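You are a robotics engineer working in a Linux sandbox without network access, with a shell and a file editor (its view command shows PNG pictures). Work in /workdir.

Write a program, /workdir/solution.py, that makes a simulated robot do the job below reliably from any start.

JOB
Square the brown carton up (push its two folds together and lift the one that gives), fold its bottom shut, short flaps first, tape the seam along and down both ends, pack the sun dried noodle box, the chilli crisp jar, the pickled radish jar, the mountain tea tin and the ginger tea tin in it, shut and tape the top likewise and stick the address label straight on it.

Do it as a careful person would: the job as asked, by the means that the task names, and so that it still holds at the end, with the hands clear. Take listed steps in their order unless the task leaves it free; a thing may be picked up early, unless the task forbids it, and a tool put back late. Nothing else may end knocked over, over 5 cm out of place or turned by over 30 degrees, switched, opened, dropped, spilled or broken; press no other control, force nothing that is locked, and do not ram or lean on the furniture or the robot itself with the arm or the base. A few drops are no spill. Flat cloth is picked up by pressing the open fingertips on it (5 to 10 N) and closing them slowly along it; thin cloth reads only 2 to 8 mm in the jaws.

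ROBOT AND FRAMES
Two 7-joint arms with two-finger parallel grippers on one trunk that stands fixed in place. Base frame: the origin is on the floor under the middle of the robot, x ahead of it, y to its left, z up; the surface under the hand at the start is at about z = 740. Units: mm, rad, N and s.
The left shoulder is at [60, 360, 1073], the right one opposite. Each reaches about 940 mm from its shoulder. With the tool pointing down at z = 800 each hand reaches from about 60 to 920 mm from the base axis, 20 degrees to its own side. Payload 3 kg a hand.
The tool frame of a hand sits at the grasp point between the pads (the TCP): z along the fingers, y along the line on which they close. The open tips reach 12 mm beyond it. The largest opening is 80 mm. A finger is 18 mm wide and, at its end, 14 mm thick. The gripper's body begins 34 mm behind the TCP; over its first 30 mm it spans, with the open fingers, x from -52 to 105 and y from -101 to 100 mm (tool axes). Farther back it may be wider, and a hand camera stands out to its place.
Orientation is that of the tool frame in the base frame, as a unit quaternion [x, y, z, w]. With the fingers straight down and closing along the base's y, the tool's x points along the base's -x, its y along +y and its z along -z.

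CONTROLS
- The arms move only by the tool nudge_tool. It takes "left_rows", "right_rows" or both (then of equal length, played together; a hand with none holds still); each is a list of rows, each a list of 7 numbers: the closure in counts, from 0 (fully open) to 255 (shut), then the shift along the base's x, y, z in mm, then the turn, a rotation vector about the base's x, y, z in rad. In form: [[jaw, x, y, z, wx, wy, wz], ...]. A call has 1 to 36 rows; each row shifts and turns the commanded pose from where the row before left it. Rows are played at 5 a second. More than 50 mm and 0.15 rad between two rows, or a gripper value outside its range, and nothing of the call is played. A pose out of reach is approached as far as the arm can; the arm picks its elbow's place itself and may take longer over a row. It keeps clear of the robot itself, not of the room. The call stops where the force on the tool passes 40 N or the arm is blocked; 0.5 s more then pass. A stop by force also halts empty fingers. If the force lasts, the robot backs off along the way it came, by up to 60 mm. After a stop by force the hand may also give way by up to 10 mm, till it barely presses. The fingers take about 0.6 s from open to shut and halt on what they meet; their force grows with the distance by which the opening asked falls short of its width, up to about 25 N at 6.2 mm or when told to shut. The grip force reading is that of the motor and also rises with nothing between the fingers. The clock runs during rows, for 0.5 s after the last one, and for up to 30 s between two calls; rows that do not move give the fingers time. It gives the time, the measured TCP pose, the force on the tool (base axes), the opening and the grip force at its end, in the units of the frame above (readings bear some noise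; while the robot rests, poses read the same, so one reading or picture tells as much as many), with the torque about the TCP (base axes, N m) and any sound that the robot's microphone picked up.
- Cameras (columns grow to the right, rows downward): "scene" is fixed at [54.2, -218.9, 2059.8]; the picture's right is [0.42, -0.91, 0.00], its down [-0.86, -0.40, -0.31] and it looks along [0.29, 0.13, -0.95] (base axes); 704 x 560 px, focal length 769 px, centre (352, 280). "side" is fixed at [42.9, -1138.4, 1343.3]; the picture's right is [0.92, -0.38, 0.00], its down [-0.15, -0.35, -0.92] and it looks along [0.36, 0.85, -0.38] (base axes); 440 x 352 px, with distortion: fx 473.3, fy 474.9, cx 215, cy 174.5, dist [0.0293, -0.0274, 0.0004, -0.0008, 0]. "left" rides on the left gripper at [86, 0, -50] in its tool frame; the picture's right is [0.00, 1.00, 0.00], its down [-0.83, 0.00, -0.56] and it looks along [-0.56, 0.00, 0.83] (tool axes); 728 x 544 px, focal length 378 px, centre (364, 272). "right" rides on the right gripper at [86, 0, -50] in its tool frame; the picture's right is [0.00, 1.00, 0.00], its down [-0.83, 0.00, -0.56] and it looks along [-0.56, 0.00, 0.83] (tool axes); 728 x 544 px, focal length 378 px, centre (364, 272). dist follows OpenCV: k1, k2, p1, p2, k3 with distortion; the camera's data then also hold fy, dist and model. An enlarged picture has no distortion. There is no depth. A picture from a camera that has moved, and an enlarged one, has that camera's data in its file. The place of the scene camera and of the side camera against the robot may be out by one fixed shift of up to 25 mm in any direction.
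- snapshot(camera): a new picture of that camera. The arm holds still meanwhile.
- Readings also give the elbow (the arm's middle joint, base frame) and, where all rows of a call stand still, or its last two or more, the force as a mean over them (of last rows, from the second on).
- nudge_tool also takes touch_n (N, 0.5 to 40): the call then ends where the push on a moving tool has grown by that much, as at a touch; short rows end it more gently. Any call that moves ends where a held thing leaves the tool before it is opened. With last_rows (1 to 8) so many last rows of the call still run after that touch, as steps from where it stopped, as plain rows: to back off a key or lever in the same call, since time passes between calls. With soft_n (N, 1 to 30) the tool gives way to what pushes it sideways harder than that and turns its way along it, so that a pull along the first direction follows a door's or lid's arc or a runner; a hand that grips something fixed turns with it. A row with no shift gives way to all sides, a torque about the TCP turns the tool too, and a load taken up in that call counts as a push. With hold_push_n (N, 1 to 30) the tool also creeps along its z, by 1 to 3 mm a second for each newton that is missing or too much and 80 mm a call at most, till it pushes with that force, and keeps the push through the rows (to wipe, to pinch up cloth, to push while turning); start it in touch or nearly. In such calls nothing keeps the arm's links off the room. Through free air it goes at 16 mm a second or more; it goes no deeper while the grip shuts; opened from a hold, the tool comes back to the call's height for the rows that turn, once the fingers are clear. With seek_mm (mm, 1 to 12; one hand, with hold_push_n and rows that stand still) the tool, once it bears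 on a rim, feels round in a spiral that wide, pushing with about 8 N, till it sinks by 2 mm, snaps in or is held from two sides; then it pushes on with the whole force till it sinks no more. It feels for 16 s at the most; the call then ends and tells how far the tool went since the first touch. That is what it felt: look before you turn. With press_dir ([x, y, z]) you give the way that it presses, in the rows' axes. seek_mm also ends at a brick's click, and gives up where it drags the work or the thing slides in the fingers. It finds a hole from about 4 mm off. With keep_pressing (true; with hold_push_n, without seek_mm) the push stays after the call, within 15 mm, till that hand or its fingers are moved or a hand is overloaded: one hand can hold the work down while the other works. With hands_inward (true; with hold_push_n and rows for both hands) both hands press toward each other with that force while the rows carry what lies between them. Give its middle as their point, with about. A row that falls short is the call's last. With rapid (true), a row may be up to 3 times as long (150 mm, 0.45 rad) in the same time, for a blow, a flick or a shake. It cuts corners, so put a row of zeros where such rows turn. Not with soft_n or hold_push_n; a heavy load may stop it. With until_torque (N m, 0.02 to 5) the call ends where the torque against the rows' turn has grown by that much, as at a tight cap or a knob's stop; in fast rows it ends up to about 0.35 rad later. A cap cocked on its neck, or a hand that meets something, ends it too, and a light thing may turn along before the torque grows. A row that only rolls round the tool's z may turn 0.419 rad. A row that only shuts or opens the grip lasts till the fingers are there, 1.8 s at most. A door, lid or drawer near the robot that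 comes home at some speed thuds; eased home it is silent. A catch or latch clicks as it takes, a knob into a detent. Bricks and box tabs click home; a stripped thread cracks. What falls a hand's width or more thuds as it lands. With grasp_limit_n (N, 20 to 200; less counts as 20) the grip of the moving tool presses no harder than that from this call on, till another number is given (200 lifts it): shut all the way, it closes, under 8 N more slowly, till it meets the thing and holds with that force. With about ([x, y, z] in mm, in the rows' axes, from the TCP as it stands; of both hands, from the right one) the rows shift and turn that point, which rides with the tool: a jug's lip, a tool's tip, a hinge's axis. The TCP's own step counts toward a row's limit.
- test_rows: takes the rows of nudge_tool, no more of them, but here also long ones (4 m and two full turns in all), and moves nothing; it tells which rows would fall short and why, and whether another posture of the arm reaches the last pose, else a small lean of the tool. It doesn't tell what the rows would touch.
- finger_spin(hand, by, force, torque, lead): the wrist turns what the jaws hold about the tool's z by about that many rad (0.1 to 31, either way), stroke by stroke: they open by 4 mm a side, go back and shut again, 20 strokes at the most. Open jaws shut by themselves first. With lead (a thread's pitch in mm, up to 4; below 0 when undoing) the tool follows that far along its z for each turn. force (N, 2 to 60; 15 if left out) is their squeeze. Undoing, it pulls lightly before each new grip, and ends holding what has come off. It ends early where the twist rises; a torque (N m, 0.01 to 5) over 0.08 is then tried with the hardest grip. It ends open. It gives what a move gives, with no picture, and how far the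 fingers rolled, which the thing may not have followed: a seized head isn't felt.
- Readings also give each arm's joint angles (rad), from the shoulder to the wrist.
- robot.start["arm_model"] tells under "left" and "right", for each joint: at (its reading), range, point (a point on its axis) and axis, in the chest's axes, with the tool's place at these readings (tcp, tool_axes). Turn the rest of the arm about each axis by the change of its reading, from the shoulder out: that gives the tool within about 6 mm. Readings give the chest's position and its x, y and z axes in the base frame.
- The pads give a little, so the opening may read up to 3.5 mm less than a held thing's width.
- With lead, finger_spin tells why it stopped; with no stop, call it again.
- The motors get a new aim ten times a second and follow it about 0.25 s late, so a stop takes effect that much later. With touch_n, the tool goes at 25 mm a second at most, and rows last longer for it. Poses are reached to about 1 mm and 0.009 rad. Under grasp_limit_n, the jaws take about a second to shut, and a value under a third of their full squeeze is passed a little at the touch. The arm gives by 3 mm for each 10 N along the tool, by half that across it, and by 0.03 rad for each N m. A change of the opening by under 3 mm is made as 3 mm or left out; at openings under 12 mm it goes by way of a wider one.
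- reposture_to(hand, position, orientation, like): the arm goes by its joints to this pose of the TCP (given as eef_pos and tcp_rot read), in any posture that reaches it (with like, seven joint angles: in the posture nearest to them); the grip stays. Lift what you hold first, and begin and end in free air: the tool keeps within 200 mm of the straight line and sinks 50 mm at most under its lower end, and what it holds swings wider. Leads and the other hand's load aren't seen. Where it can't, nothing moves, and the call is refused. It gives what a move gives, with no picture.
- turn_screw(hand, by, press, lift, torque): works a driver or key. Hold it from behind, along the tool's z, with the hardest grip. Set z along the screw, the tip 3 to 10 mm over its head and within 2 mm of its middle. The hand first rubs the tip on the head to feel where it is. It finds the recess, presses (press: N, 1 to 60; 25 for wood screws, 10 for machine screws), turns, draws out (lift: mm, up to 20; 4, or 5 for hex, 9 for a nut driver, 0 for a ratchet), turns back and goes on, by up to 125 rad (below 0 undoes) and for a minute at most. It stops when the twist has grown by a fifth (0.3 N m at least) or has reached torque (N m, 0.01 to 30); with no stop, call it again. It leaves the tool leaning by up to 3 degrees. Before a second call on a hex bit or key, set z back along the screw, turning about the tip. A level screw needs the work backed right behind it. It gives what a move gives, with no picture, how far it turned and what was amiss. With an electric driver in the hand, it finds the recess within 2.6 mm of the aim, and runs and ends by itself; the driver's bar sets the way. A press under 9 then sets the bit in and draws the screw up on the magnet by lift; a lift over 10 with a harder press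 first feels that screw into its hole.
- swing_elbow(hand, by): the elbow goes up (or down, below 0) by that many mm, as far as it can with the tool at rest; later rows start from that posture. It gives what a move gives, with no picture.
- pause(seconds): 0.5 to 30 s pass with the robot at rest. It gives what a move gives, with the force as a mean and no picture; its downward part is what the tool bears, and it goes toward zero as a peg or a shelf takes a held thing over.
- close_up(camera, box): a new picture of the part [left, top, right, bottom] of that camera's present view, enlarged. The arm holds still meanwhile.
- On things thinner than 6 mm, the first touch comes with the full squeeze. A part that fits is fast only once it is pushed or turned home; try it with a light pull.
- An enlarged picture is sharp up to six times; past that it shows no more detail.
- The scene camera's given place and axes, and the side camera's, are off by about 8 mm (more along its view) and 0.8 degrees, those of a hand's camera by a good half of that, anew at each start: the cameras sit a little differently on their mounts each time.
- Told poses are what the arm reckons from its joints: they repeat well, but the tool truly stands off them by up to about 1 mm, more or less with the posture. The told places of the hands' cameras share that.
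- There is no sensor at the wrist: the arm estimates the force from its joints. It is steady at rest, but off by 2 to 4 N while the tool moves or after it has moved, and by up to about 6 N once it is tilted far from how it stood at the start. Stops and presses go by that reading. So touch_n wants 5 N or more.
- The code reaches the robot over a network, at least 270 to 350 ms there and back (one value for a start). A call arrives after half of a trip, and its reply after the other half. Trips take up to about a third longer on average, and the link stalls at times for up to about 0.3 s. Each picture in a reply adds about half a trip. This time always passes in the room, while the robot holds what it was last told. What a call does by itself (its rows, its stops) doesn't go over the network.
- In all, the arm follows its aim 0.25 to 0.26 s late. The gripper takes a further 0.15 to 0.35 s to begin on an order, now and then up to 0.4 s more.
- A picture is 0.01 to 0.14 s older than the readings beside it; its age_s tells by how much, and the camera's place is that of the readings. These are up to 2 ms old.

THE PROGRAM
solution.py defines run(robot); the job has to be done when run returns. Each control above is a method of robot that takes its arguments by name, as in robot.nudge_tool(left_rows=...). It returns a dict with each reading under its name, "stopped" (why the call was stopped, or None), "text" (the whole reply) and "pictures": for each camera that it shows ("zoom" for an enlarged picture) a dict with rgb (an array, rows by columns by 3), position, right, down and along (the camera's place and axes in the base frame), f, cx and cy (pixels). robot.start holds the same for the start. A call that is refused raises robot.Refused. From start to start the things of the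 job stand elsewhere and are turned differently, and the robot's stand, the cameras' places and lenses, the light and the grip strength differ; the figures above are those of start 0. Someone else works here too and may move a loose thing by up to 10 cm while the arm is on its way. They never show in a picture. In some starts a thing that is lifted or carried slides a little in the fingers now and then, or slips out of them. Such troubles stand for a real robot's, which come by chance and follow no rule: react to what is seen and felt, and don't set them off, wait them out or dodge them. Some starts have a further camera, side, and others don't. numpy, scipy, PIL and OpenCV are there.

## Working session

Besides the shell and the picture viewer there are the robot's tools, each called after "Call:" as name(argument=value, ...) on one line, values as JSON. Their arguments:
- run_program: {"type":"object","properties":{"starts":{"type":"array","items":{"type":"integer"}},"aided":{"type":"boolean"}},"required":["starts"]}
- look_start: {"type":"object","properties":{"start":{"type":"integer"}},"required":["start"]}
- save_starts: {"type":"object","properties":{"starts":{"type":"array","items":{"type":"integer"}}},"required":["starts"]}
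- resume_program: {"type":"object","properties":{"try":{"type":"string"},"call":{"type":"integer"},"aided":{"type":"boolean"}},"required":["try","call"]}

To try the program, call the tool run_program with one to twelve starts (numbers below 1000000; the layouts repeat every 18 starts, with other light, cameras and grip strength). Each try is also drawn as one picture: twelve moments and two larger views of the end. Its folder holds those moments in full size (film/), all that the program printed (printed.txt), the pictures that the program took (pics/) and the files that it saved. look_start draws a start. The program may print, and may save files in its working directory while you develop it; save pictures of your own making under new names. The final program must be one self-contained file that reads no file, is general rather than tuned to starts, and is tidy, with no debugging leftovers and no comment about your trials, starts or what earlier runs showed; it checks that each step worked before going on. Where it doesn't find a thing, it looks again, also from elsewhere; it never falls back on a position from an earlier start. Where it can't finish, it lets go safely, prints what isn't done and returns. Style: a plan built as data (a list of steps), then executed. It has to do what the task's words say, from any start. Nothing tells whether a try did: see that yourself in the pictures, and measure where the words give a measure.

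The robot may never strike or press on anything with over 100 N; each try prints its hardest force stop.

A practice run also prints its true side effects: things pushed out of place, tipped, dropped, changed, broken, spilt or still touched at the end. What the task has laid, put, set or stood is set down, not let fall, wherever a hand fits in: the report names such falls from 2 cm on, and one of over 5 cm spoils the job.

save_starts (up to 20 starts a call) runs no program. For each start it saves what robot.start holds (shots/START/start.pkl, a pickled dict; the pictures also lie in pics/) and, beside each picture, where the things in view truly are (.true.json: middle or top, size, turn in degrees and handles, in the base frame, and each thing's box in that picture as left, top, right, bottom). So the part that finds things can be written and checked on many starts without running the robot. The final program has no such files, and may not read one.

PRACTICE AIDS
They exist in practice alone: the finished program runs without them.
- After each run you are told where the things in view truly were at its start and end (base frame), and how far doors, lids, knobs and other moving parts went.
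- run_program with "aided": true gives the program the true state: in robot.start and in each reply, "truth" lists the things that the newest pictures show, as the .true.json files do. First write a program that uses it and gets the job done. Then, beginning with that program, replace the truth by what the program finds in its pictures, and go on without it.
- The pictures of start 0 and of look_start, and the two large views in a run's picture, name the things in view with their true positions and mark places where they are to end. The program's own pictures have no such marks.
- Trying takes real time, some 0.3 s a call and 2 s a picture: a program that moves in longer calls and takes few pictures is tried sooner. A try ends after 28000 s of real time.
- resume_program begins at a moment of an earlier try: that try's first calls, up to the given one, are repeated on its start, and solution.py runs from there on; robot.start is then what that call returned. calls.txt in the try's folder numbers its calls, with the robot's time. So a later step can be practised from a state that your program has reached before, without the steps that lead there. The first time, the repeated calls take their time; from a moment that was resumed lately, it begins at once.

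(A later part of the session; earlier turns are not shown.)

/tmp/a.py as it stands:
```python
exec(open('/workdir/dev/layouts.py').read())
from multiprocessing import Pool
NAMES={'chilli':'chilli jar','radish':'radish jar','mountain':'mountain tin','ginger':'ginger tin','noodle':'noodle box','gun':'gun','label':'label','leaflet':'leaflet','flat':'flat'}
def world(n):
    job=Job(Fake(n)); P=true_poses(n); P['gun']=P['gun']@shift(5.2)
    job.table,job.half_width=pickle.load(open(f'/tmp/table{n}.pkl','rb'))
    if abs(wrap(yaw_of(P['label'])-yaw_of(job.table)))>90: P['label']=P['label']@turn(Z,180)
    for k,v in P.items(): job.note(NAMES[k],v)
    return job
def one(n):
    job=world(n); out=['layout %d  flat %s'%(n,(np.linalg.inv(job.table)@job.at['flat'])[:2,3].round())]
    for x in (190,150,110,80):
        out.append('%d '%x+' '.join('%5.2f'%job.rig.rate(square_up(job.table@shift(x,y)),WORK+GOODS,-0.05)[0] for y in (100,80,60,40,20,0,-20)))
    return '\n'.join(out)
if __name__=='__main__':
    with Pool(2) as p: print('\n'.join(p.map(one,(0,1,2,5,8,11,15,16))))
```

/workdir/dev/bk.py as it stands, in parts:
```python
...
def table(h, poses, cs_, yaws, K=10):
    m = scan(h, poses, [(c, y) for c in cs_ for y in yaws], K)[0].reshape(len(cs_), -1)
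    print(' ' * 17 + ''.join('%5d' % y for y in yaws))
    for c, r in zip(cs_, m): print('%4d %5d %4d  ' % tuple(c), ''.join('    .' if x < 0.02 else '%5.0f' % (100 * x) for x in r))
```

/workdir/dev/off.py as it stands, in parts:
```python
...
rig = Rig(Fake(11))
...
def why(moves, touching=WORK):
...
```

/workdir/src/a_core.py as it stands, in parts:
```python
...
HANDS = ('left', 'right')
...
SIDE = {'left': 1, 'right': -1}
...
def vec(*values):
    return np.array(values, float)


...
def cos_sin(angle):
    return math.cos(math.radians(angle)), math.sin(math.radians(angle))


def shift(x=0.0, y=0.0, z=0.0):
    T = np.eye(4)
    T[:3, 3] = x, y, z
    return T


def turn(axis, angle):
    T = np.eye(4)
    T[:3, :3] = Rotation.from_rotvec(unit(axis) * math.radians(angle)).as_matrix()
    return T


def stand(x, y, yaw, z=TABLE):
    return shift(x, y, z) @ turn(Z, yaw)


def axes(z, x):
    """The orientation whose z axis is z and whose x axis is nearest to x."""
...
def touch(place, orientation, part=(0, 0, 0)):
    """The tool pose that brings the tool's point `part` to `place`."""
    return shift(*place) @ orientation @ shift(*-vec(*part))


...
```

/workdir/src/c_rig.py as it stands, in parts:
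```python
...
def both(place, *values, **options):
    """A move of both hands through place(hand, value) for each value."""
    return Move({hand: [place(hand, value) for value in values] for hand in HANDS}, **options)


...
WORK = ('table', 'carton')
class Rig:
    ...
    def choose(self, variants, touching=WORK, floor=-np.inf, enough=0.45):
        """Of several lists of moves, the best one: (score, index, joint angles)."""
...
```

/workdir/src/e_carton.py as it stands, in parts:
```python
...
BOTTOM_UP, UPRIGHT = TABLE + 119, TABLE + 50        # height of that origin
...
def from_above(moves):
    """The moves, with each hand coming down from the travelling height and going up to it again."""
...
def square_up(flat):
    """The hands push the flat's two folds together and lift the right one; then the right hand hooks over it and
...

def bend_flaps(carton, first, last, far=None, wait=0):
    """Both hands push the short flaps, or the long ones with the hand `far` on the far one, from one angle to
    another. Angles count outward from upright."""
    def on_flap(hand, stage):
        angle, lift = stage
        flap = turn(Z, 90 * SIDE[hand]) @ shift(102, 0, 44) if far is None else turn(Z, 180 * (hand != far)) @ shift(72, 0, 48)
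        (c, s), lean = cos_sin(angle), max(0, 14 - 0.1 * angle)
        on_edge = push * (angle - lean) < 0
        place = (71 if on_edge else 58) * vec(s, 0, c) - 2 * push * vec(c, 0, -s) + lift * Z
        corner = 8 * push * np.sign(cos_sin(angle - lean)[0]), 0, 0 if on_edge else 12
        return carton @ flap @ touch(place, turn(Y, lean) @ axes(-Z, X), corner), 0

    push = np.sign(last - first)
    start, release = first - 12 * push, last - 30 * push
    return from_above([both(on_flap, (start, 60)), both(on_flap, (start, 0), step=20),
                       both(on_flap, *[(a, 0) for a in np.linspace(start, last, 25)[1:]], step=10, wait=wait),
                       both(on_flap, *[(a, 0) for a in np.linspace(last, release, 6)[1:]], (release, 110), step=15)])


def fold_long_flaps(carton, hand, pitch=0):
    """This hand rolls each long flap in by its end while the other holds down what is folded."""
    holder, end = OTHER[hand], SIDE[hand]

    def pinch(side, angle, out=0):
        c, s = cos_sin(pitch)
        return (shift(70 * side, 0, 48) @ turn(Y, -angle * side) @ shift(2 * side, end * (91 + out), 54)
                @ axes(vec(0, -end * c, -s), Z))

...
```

```bash
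cd /workdir; cat > /tmp/b.py <<'EOF'
exec(open('/tmp/a.py').read().replace("__name__=='__main__'","0"))
for n,x,y in ((0,150,40),(0,110,40),(0,170,40),(5,150,50),(5,170,40),(5,190,40),(8,190,40)):
    job=world(n); rig=job.rig; print('---',n,x,y, (np.linalg.inv(job.table)@job.at['label'])[:2,3].round(), (np.linalg.inv(job.table)@job.at['gun'])[:2,3].round())
    why(square_up(job.table@shift(x,y)),WORK+GOODS)
EOF
OMP_NUM_THREADS=1 python3 /tmp/b.py | sed 's/np.float64//g'
```

```text
--- 0 150 40 [331. 261.] [ 211. -232.]
left [0.2, 0.19, 0.15, 0.14, 0.11] err 0 at 4/65 [411.   54.4 898. ] limit j4 0.48 at 40 j4min 2.30 j6 0.17 {'label': (94, 35)}
right [0.13, 0.02] err 0 at 21/65 [ 411.1 -308.3  883.4] limit j4 0.15 at 23 j4min 2.61 j6 0.01 {'gun': (126, 13)}
arms [1.42, 1.42, 1.42, 1.42, 1.43, 1.48, 1.57, 1.58, 1.39, 1.39, 1.36, 1.36, 1.35, 1.34, 1.34, 1.34, 1.33, 1.32, 1.31, 1.3, 1.29, 1.36, 1.37, 1.44, 1.44, 1.37, 1.32, 1.3, 1.2, 1.26, 1.22, 1.15, 1.04, 0.98, 0.91, 0.83, 0.76, 0.87, 0.95, 1.04, 1.01, 0.97, 0.89, 0.81, 0.73, 0.71, 0.7, 0.68, 0.66, 0.64, 0.62, 0.6, 0.59, 0.57, 0.79, 1.0, 1.2, 1.25, 1.43, 1.59, 1.53, 1.39, 1.31, 1.45, 1.62]
--- 0 110 40 [331. 261.] [ 211. -232.]
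left [0.11, 0.1, 0.08, 0.03, -0.06] err 0 at 5/65 [371.   54.4 834. ] limit j4 0.37 at 40 j4min 2.39 j6 0.00 {}
right [0.03, -0.04, -0.39] err 0 at 21/65 [ 371.1 -308.3  883.4] limit j4 0.03 at 23 j4min 2.71 j6 0.01 {'gun': (134, 20)}
arms [1.39, 1.39, 1.39, 1.39, 1.39, 1.43, 1.58, 1.58, 1.39, 1.39, 1.36, 1.36, 1.35, 1.34, 1.34, 1.34, 1.33, 1.32, 1.31, 1.3, 1.29, 1.36, 1.37, 1.44, 1.42, 1.35, 1.31, 1.28, 1.18, 1.25, 1.22, 1.15, 1.04, 0.98, 0.91, 0.83, 0.76, 0.87, 0.95, 1.06, 1.03, 0.99, 0.9, 0.81, 0.72, 0.7, 0.68, 0.66, 0.63, 0.61, 0.59, 0.56, 0.54, 0.52, 0.79, 1.02, 1.23, 1.29, 1.48, 1.59, 1.58, 1.44, 1.36, 1.5, 1.68]
--- 0 170 40 [331. 261.] [ 211. -232.]
left [0.23, 0.23, 0.2, 0.18, 0.16, 0.07] err 0 at 4/65 [431.   54.4 898. ] limit j4 0.53 at 40 j4min 2.25 j6 0.20 {'label': (89, 16)}
right [0.17, 0.13] err 0 at 5/65 [ 431.1 -315.8  833.9] limit j7 0.17 at 8 j4min 2.56 j6 0.05 {'gun': (123, 1)}
arms [1.42, 1.42, 1.42, 1.42, 1.43, 1.49, 1.56, 1.58, 1.39, 1.39, 1.36, 1.36, 1.35, 1.34, 1.34, 1.34, 1.33, 1.32, 1.31, 1.3, 1.29, 1.36, 1.37, 1.44, 1.45, 1.38, 1.34, 1.32, 1.22, 1.26, 1.22, 1.15, 1.04, 0.98, 0.91, 0.83, 0.76, 0.87, 0.95, 1.04, 1.01, 0.97, 0.89, 0.82, 0.75, 0.73, 0.72, 0.7, 0.68, 0.67, 0.65, 0.64, 0.62, 0.61, 0.8, 0.99, 1.19, 1.25, 1.41, 1.58, 1.5, 1.37, 1.28, 1.42, 1.59]
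--- 5 150 50 [331. 258.] [ 230. -233.]
left [0.1, 0.08, 0.04, 0.02, -0.26] err 0 at 5/65 [359.9 115.7 834. ] limit j4 0.23 at 40 j4min 2.53 j6 0.01 {'label': (150, 30)}
right [0.01, -0.22] err 0 at 25/65 [ 360.1 -220.1  841.7] limit j7 0.03 at 10 j4min 2.67 j6 0.00 {'gun': (134, 28)}
arms [1.58, 1.58, 1.58, 1.58, 1.58, 1.58, 1.58, 1.58, 1.39, 1.39, 1.36, 1.36, 1.35, 1.34, 1.34, 1.34, 1.33, 1.32, 1.31, 1.3, 1.29, 1.36, 1.37, 1.39, 1.47, 1.37, 1.31, 1.3, 1.2, 1.24, 1.22, 1.13, 1.04, 0.98, 0.91, 0.83, 0.76, 0.86, 0.95, 1.08, 1.2, 1.15, 1.05, 0.94, 0.83, 0.81, 0.78, 0.76, 0.73, 0.7, 0.68, 0.65, 0.62, 0.6, 0.92, 1.19, 1.4, 1.46, 1.51, 1.59, 1.71, 1.69, 1.62, 1.75, 1.68]
--- 5 170 40 [331. 258.] [ 230. -233.]
left [0.11, 0.03, 0.03, -0.08] err 0 at 5/65 [379.9 105.7 834. ] limit j4 0.31 at 40 j4min 2.47 j6 0.02 {'label': (137, 11)}
right [0.08, -0.1, -0.29] err 0 at 25/65 [ 380.1 -230.1  841.7] limit j7 0.08 at 8 j4min 2.65 j6 0.01 {'gun': (126, 13)}
arms [1.56, 1.56, 1.56, 1.56, 1.57, 1.58, 1.58, 1.58, 1.39, 1.39, 1.36, 1.36, 1.35, 1.34, 1.34, 1.34, 1.33, 1.32, 1.31, 1.3, 1.29, 1.36, 1.37, 1.44, 1.57, 1.44, 1.35, 1.3, 1.2, 1.26, 1.22, 1.15, 1.04, 0.98, 0.91, 0.83, 0.76, 0.87, 0.95, 1.08, 1.14, 1.09, 1.0, 0.9, 0.81, 0.79, 0.77, 0.74, 0.72, 0.69, 0.67, 0.65, 0.62, 0.6, 0.89, 1.13, 1.35, 1.42, 1.51, 1.59, 1.71, 1.6, 1.53, 1.66, 1.68]
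--- 5 190 40 [331. 258.] [ 230. -233.]
left [0.15, 0.15, 0.1, 0.08, 0.02] err 0 at 5/65 [399.9 105.7 834. ] limit j3 0.26 at 35 j4min 2.39 j6 0.35 {'trunk': (35, 228), 'label': (126, -9)}
right [0.11, -0.1] err 0 at 25/65 [ 400.1 -230.1  841.7] limit j7 0.12 at 8 j4min 2.61 j6 0.01 {'gun': (123, 1)}
arms [1.5, 1.5, 1.49, 1.49, 1.51, 1.5, 1.46, 1.42, 1.24, 1.24, 1.24, 1.26, 1.27, 1.28, 1.29, 1.29, 1.27, 1.24, 1.21, 1.19, 1.16, 1.22, 1.17, 1.19, 1.24, 1.15, 1.11, 1.1, 1.03, 1.04, 1.05, 0.96, 0.88, 0.82, 0.76, 0.7, 0.61, 0.68, 0.89, 1.01, 1.11, 1.07, 0.98, 0.9, 0.81, 0.79, 0.77, 0.75, 0.73, 0.71, 0.69, 0.67, 0.65, 0.63, 0.88, 1.1, 1.31, 1.37, 1.51, 1.59, 1.67, 1.54, 1.47, 1.61, 1.68]
--- 8 190 40 [315. 271.] [ 248. -231.]
left [0.41, 0.37, 0.33, 0.32, 0.32] err 0 at 2/65 [ 499.7   55.7 1026. ] limit j4 0.73 at 40 j4min 2.08 j6 0.36 {'label': (80, -6)}
right [0.3, 0.25, 0.24, 0.12, -0.04] err 0 at 5/65 [ 500.4 -314.5  833.9] limit j7 0.37 at 0 j4min 2.37 j6 0.18 {'gun': (125, 10)}
arms [1.48, 1.48, 1.48, 1.47, 1.46, 1.42, 1.39, 1.37, 1.19, 1.19, 1.19, 1.22, 1.24, 1.26, 1.29, 1.31, 1.33, 1.32, 1.31, 1.3, 1.29, 1.36, 1.37, 1.44, 1.46, 1.41, 1.37, 1.35, 1.26, 1.26, 1.22, 1.15, 1.04, 0.98, 0.91, 0.83, 0.76, 0.87, 0.95, 1.06, 1.04, 1.0, 0.92, 0.85, 0.77, 0.76, 0.74, 0.72, 0.71, 0.69, 0.67, 0.66, 0.64, 0.63, 0.83, 1.02, 1.22, 1.27, 1.44, 1.59, 1.53, 1.39, 1.31, 1.44, 1.62]
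```

```bash
cd /workdir; python3 - <<'EOF'
s=open('src/e_carton.py').read()
old=s[s.index("def bend_flaps("):s.index("def fold_long_flaps(")]
new='''def bend_flaps(carton, first, last, far=None, twist=0, wait=0):
    """Both hands push the short flaps, or the long ones with the hand `far` on the far one, from one angle to
    another. Angles count outward from upright."""
    def on_flap(hand, stage):
        angle, lift = stage
        flap = turn(Z, 90 * SIDE[hand]) @ shift(102, 0, 44) if far is None else turn(Z, 180 * (hand != far)) @ shift(72, 0, 48)
        (c, s), lean = cos_sin(angle), max(0, 14 - 0.1 * angle)
        on_edge = push * (angle - lean) < 0
        place = (71 if on_edge else 58) * vec(s, 0, c) - 2 * push * vec(c, 0, -s) + lift * Z
        corner = half_finger * push * np.sign(cos_sin(angle - lean)[0]), 0, 0 if on_edge else 12
        return carton @ flap @ touch(place, turn(Y, lean) @ axes(-Z, X), corner) @ turn(Z, twist), 0

    push, half_finger = np.sign(last - first), np.abs(cos_sin(twist)) @ (8, 13)
    start, release = first - 12 * push, last - 30 * push
    return from_above([both(on_flap, (start, 60)), both(on_flap, (start, 0), step=20),
                       both(on_flap, *[(a, 0) for a in np.linspace(start, last, 25)[1:]], step=10, wait=wait),
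                       both(on_flap, *[(a, 0) for a in np.linspace(last, release, 6)[1:]], (release, 110), step=15)])


'''
s=s.replace(old,new)
open('src/e_carton.py','w').write(s)
EOF
cat > /tmp/scan2.py <<'EOF'
exec(open('/workdir/dev/off.py').read())
from multiprocessing import Pool
XS,YS,AS=range(380,661,40),range(-300,1,50),range(-30,46,15)
def tasks(F):
    for t in (0,40,-40):
        yield 'short%d'%t,[bend_flaps(F,0,140,None,t)]
        for h in HANDS: yield 'long%s%d'%(h,t),[bend_flaps(F,0,130,h,t)]
def one(a):
    F=stand(*a); rig.things['carton']=[(F,(76,106,119))]
    return {k:rig.choose(v,WORK,-0.05)[0] for k,v in tasks(F)}
A=[(x,y,a,UPRIGHT) for x in XS for y in YS for a in AS]
with Pool(2) as p: R=dict(zip(A,p.map(one,A,8)))
def ch(v): return '.' if v<=0.02 else str(min(9,int(v*20)))
for k in R[A[0]]:
    print(k,list(AS))
    for x in XS[::-1]:
        l='  '.join(''.join(ch(R[x,y,a,UPRIGHT][k]) for y in YS[::-1]) for a in AS)
        if l.strip('. '): print(x,l)
EOF
time OMP_NUM_THREADS=1 python3 /tmp/scan2.py
```

```text
short0 [-30, -15, 0, 15, 30, 45]
660 998....  99995..  999996.  9999991  9999997  6999988
620 99995..  999996.  9999995  9999999  9999998  9999996
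580 998885.  9999995  9999999  9999999  9999987  9999875
540 8876663  9988889  9999999  9999999  8999997  7898754
500 7544344  8776667  9988889  8999988  7899978  6787798
460 4321112  6544444  8876677  6898888  4678778  4687998
420 21.....  4321112  6544445  4677777  2478877  2467788
380 0......  20.....  4321122  2454444  0357666  0257776
longleft0 [-30, -15, 0, 15, 30, 45]
660 .......  .......  .......  .......  .......  82.....
620 .......  .......  .......  .......  83.....  888....
580 .......  .......  5......  85.....  887....  8888...
540 0......  6......  87.....  886....  8765...  88765..
500 44.....  57.....  886....  8643...  76432..  764332.
460 446....  686....  8642...  7421...  6420...  6421000
420 4563...  6742...  742....  531....  420....  420....
380 4552...  5530...  631....  41.....  30.....  20.....
longright0 [-30, -15, 0, 15, 30, 45]
660 .1221..  .......  .......  .......  .......  .......
620 4431110  .100...  .......  .......  .......  .......
580 5431..0  2100...  .......  .......  .......  .......
540 5420.0.  21.....  .......  .......  .......  .......
500 321....  20.....  .......  .......  .......  .......
460 24.211.  2......  .......  .......  .......  .......
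420 13.0.00  0.0....  .......  .......  .......  .......
380 3...111  1......  .......  .......  .......  .......
short40 [-30, -15, 0, 15, 30, 45]
660 998....  99995..  999995.  999999.  9999995  5899986
620 99994..  999995.  9999993  9999999  9999999  9999987
580 998885.  9999994  9999999  9999997  9999998  8999874
540 8766662  9988889  9999998  9999979  8998866  7898743
500 6543334  8766667  9988887  8999776  6887976  5787654
460 4321112  6544445  8776677  6788776  4677665  3566665
420 20.....  4221112  6544445  4577766  2467666  1466565
380 0......  20.....  4321122  2354444  0256665  .256655
longleft40 [-30, -15, 0, 15, 30, 45]
660 .......  .......  .......  .......  .......  6......
620 .......  .......  .......  .......  6......  666....
580 .......  .......  2......  63.....  666....  6666...
540 .......  4......  65.....  666....  6665...  66655..
500 23.....  45.....  665....  6642...  65421..  654322.
460 231....  420....  5531...  6420...  5320...  53210..
420 011....  42.2...  232....  520....  42.....  310....
380 .......  ...0...  220....  41.....  20.....  2......
longright40 [-30, -15, 0, 15, 30, 45]
660 ..10...  .......  .......  .......  .......  .......
620 3210...  .......  .......  .......  .......  .......
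580 3210...  0......  .......  .......  .......  .......
540 210....  0......  .......  .......  .......  .......
500 .......  0......  0......  .......  .......  .......
460 .......  .......  1......  .......  .......  .......
420 .......  .......  1......  .......  .......  .......
380 .......  .......  1......  .......  .......  .......
short-40 [-30, -15, 0, 15, 30, 45]
660 998....  99995..  999995.  999999.  9999995  5899996
620 99994..  999995.  9999993  9999999  9999999  9999998
580 998885.  9999994  9999999  9999999  9999999  8999998
540 8766662  9988889  9999999  9999999  8999999  7899998
500 6543334  8766667  9988888  8999999  6899999  5799988
460 4321112  6543345  8776677  6788777  4678999  3589988
420 20.....  4221112  6544445  4577766  2467677  1468888
380 0......  20....0  4321122  2354444  0256655  .256666
longleft-40 [-30, -15, 0, 15, 30, 45]
660 .......  .......  .......  .......  .......  6......
620 .......  .......  .......  .......  6......  666....
580 .......  .......  2......  63.....  666....  6666...
540 1......  6......  66.....  666....  6665...  66655..
500 44.....  56.....  665....  6642...  65421..  654322.
460 444....  665....  6631...  6420...  5320...  53210..
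420 456....  5642...  642....  520....  42.....  31.....
380 2452...  6530...  630....  41.....  20.....  2......
longright-40 [-30, -15, 0, 15, 30, 45]
660 ..110..  .......  .......  .......  .......  .......
620 23211..  .......  .......  .......  .......  .......
580 433210.  .......  .......  .......  .......  .......
540 23221..  .......  .......  .......  .......  .......
500 32210..  .......  .......  .......  .......  .......
460 33321..  .......  .......  .......  .......  .......
420 322211.  .......  .......  .......  .......  .......
real	2m1.767s
user	3m53.493s
sys	0m4.944s
```

```bash
cd /workdir; cat > /tmp/b.py <<'EOF'
exec(open('/workdir/dev/off.py').read())
for a in ((460,-150,0),(460,-220,0),(460,-220,15),(480,-220,30)):
    F=stand(*a,UPRIGHT); rig.things['carton']=[(F,(76,106,119))]
    for h,t in (('left',0),('left',-40),('right',0)):
        print('---',a,h,t); why(bend_flaps(F,0,130,h,t))
EOF
OMP_NUM_THREADS=1 python3 /tmp/b.py | sed 's/np.float64//g' | cut -c1-200
```

```text
--- (460, -150, 0) left 0
left [0.43, 0.42, 0.4, 0.39, 0.37] err 0 at 17/20 [ 598.3 -150.  1090. ] limit j4 0.80 at 19 j4min 0.91 j6 0.89 {}
right [0.11, 0.11, 0.09, -0.12, -0.72] err 0 at 14/20 [ 323.3 -150.   890.5] limit j4 0.09 at 14 j4min 2.63 j6 0.18 {}
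arms [0.4, 0.4, 0.39, 0.38, 0.37, 0.56, 0.7, 0.81, 0.88, 0.88, 0.83, 0.9, 0.71, 0.9, 0.94, 0.92, 1.05, 1.14, 0.95, 0.86]
--- (460, -150, 0) left -40
left [0.37, 0.36, 0.34, 0.33, 0.31] err 0 at 17/20 [ 604.8 -150.  1090. ] limit j4 0.74 at 19 j4min 0.85 j6 0.90 {}
right [0.1, 0.09, 0.08, -0.07, -0.55] err 0 at 14/20 [ 316.8 -150.   890.1] limit j4 0.08 at 14 j4min 2.62 j6 0.17 {}
arms [0.3, 0.3, 0.3, 0.3, 0.3, 0.48, 0.63, 0.73, 0.8, 0.8, 0.75, 0.98, 0.79, 0.98, 0.96, 0.93, 1.06, 1.07, 0.96, 0.87]
--- (460, -150, 0) right 0
left [0.61, 0.61, 0.59, 0.54, 0.5, 0.39] err 0 at 17/20 [ 321.7 -150.  1090. ] limit j7 0.80 at 5 j4min 1.90 j6 0.52 {}
right [0.64, 0.63, 0.61, 0.61, 0.55, 0.37] err 0 at 19/20 [ 598.3 -150.  1090. ] limit j4 0.82 at 4 j4min 1.86 j6 0.54 {}
arms [-0.16, -0.16, -0.06, -0.09, -0.13, 0.01, 0.14, 0.23, 0.28, 0.3, 0.29, 0.35, 0.22, 0.35, 0.36, 0.35, 0.09, -0.03, -0.05, 0.07]
--- (460, -220, 0) left 0
left [-4.22] err 39 at 18/20 [ 598.3 -220.  1090. ] limit j4 0.01 at 18 j4min 0.12 j6 1.08 {}
right [-0.01, -0.22] err 0 at 13/20 [ 324.9 -220.   829.7] limit j4 0.00 at 11 j4min 2.71 j6 0.12 {'trunk': (44, 76)}
arms [0.42, 0.42, 0.42, 0.42, 0.41, 0.59, 0.74, 0.85, 0.91, 0.92, 0.86, 0.93, 0.74, 0.93, 0.92, 0.91, 0.91, 0.97, 0.91, 0.89]
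--- (460, -220, 0) left -40
left [-3.89] err 38 at 17/20 [ 604.8 -220.  1090. ] limit j4 0.15 at 18 j4min 0.26 j6 1.12 {}
right [-0.04, -0.42] err 0 at 14/20 [ 316.8 -220.   890.1] limit j4 0.00 at 14 j4min 2.68 j6 0.14 {'trunk': (1, 77)}
arms [0.3, 0.3, 0.3, 0.3, 0.3, 0.57, 0.71, 0.81, 0.88, 0.88, 0.83, 0.95, 0.87, 0.98, 0.92, 0.89, 0.89, 0.98, 0.91, 0.91]
--- (460, -220, 0) right 0
left [0.61, 0.6, 0.59, 0.51, 0.45, 0.39] err 0 at 17/20 [ 321.7 -220.  1090. ] limit j7 0.79 at 6 j4min 1.63 j6 0.64 {}
right [0.64, 0.63, 0.61, 0.6, 0.54, 0.41] err 0 at 19/20 [ 598.3 -220.  1090. ] limit j7 0.72 at 7 j4min 1.94 j6 0.50 {}
arms [-0.14, -0.14, -0.11, -0.14, -0.16, -0.01, 0.11, 0.18, 0.24, 0.26, 0.24, 0.3, 0.18, 0.3, 0.3, 0.3, 0.06, -0.12, -0.13, 0.01]
--- (460, -220, 15) left 0
left [0.12, 0.11, 0.07, 0.07] err 0 at 17/20 [ 593.6 -184.2 1090. ] limit j4 0.49 at 19 j4min 0.60 j6 0.96 {}
right [-0.17] err 0 at 14/20 [ 328.  -255.4  890.5] limit j4 0.00 at 14 j4min 2.69 j6 0.28 {'trunk': (-12, 67)}
arms [0.42, 0.42, 0.42, 0.42, 0.42, 0.71, 0.86, 0.94, 0.97, 0.97, 0.9, 0.91, 0.79, 0.96, 1.04, 1.07, 1.17, 1.17, 1.07, 1.03]
--- (460, -220, 15) left -40
left [-0.18] err 3 at 18/20 [ 599.8 -182.5 1090. ] limit j4 0.32 at 17 j4min 0.42 j6 0.97 {}
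right [-0.35] err 1 at 14/20 [ 321.7 -257.1  890.1] limit j4 0.00 at 14 j4min 2.66 j6 0.61 {'trunk': (-30, 102)}
arms [0.3, 0.3, 0.3, 0.3, 0.3, 0.62, 0.78, 0.85, 0.88, 0.87, 0.79, 0.9, 0.74, 0.9, 1.03, 1.07, 1.16, 1.08, 1.08, 1.04]
--- (460, -220, 15) right 0
left [0.59, 0.57, 0.44, 0.44, 0.29, 0.17] err 0 at 17/20 [ 326.4 -255.8 1090. ] limit j7 0.70 at 17 j4min 1.50 j6 0.73 {}
right [0.6, 0.56, 0.5, 0.42, 0.18] err 0 at 19/20 [ 593.6 -184.2 1090. ] limit j7 0.56 at 2 j4min 1.92 j6 0.51 {}
arms [-0.27, -0.27, -0.23, -0.23, -0.23, -0.09, 0.01, 0.09, 0.16, 0.19, 0.17, 0.25, 0.12, 0.25, 0.22, 0.17, -0.06, -0.34, -0.27, -0.08]
--- (480, -220, 30) left 0
left [0.49, 0.48, 0.46, 0.45] err 0 at 17/20 [ 599.8 -150.9 1090. ] limit j2 0.80 at 12 j4min 0.97 j6 0.90 {}
right [0.04, 0.02, 0.0, -0.11, -0.17] err 0 at 14/20 [ 361.6 -288.3  890.5] limit j4 0.02 at 14 j4min 2.68 j6 0.13 {'trunk': (43, 112)}
arms [0.42, 0.42, 0.42, 0.42, 0.42, 0.82, 0.97, 1.08, 1.15, 1.17, 1.11, 1.19, 1.01, 1.19, 1.23, 1.28, 1.34, 1.29, 1.34, 1.29]
--- (480, -220, 30) left -40
left [0.47, 0.46, 0.46, 0.44] err 0 at 17/20 [ 605.4 -147.6 1090. ] limit j2 0.80 at 12 j4min 0.95 j6 0.90 {}
right [0.02, -0.01, -0.23] err 0 at 14/20 [ 356.  -291.6  890.1] limit j4 0.01 at 14 j4min 2.66 j6 0.12 {'trunk': (27, 119)}
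arms [0.3, 0.3, 0.3, 0.3, 0.3, 0.76, 0.91, 1.01, 1.08, 1.1, 1.04, 1.27, 1.09, 1.27, 1.32, 1.36, 1.35, 1.31, 1.35, 1.37]
--- (480, -220, 30) right 0
left [0.53, 0.48, 0.38, 0.25, 0.09] err 0 at 17/20 [ 360.2 -289.1 1090. ] limit j2 0.62 at 12 j4min 1.20 j6 1.05 {}
right [0.39, 0.37, 0.28, 0.23, 0.02] err 0 at 19/20 [ 599.8 -150.9 1090. ] limit j7 0.35 at 0 j4min 1.85 j6 0.54 {}
arms [-0.31, -0.31, -0.25, -0.18, -0.12, -0.0, 0.12, 0.19, 0.25, 0.28, 0.28, 0.35, 0.22, 0.35, 0.28, 0.21, -0.13, -0.37, -0.31, -0.13]
```

```bash
cd /workdir; python3 - <<'EOF'
s=open('src/e_carton.py').read()
old=s[s.index("def bend_flaps("):s.index("def fold_long_flaps(")]
new='''def bend_flaps(carton, first, last, far=None, splay=0, wait=0):
    """Both hands push the short flaps, or the long ones with the hand `far` on the far one, from one angle to
    another. Angles count outward from upright. The hands lean away from each other by `splay`."""
    def on_flap(hand, stage):
        angle, lift = stage
        flap = turn(Z, 90 * SIDE[hand]) @ shift(102, 0, 44) if far is None else turn(Z, 180 * (hand != far)) @ shift(72, 0, 48)
        (c, s), lean = cos_sin(angle), max(0, 14 - 0.1 * angle)
        on_edge = push * (angle - lean) < 0
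        place = (71 if on_edge else 60) * vec(s, 0, c) - 2 * push * vec(c, 0, -s) + lift * Z
        corner = 8 * push * np.sign(cos_sin(angle - lean)[0]), 0, 0 if on_edge else 12
        return carton @ flap @ touch(place, turn(Y, lean) @ turn(X, -splay * SIDE[far or hand]) @ axes(-Z, X), corner), 0

    push = np.sign(last - first)
    start, release = first - 12 * push, last - 30 * push
    return from_above([both(on_flap, (start, 60)), both(on_flap, (start, 0), step=20),
                       both(on_flap, *[(a, 0) for a in np.linspace(start, last, 25)[1:]], step=10, wait=wait),
                       both(on_flap, *[(a, 0) for a in np.linspace(last, release, 6)[1:]], (release, 110), step=15)])


'''
s=s.replace(old,new)
open('src/e_carton.py','w').write(s)
s=open('/tmp/scan2.py').read()
s=s.replace('''    for t in (0,40,-40):
        yield 'short%d'%t,[bend_flaps(F,0,140,None,t)]
        for h in HANDS: yield 'long%s%d'%(h,t),[bend_flaps(F,0,130,h,t)]''','''    for h in HANDS: yield 'long%s'%(h),[bend_flaps(F,0,130,h,13)]''')
open('/tmp/scan2.py','w').write(s)
EOF
time OMP_NUM_THREADS=1 python3 /tmp/scan2.py
```

```text
longleft [-30, -15, 0, 15, 30, 45]
660 .......  .......  .......  .......  96.....  9996...
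620 .......  .......  .......  95.....  9993...  99998..
580 .......  4......  76.....  988....  99986..  999999.
540 8......  54.....  555....  66650..  987655.  9988778
500 75.....  622....  4443...  55432..  7654333  8765555
460 322....  2221...  3321...  4421...  6431100  6543223
420 21.....  2220...  221....  431....  421....  53210.0
380 2......  1.1....  21.....  21.....  31.....  31.....
longright [-30, -15, 0, 15, 30, 45]
660 888584.  .46655.  ...133.  .......  .......  .......
620 8884877  8766654  .454433  ..0....  .......  .......
580 8733376  8837654  5454433  220....  .......  .......
540 8543766  6466554  5554433  210....  .......  .......
500 7547766  5635544  4544333  320....  .......  .......
460 6777777  4326654  3444333  210...0  1......  .......
420 4435667  3326654  2355443  2100...  0......  .......
380 3334444  2226666  222554.  11100..  0......  .......
real	0m25.412s
user	0m48.405s
sys	0m1.072s
```

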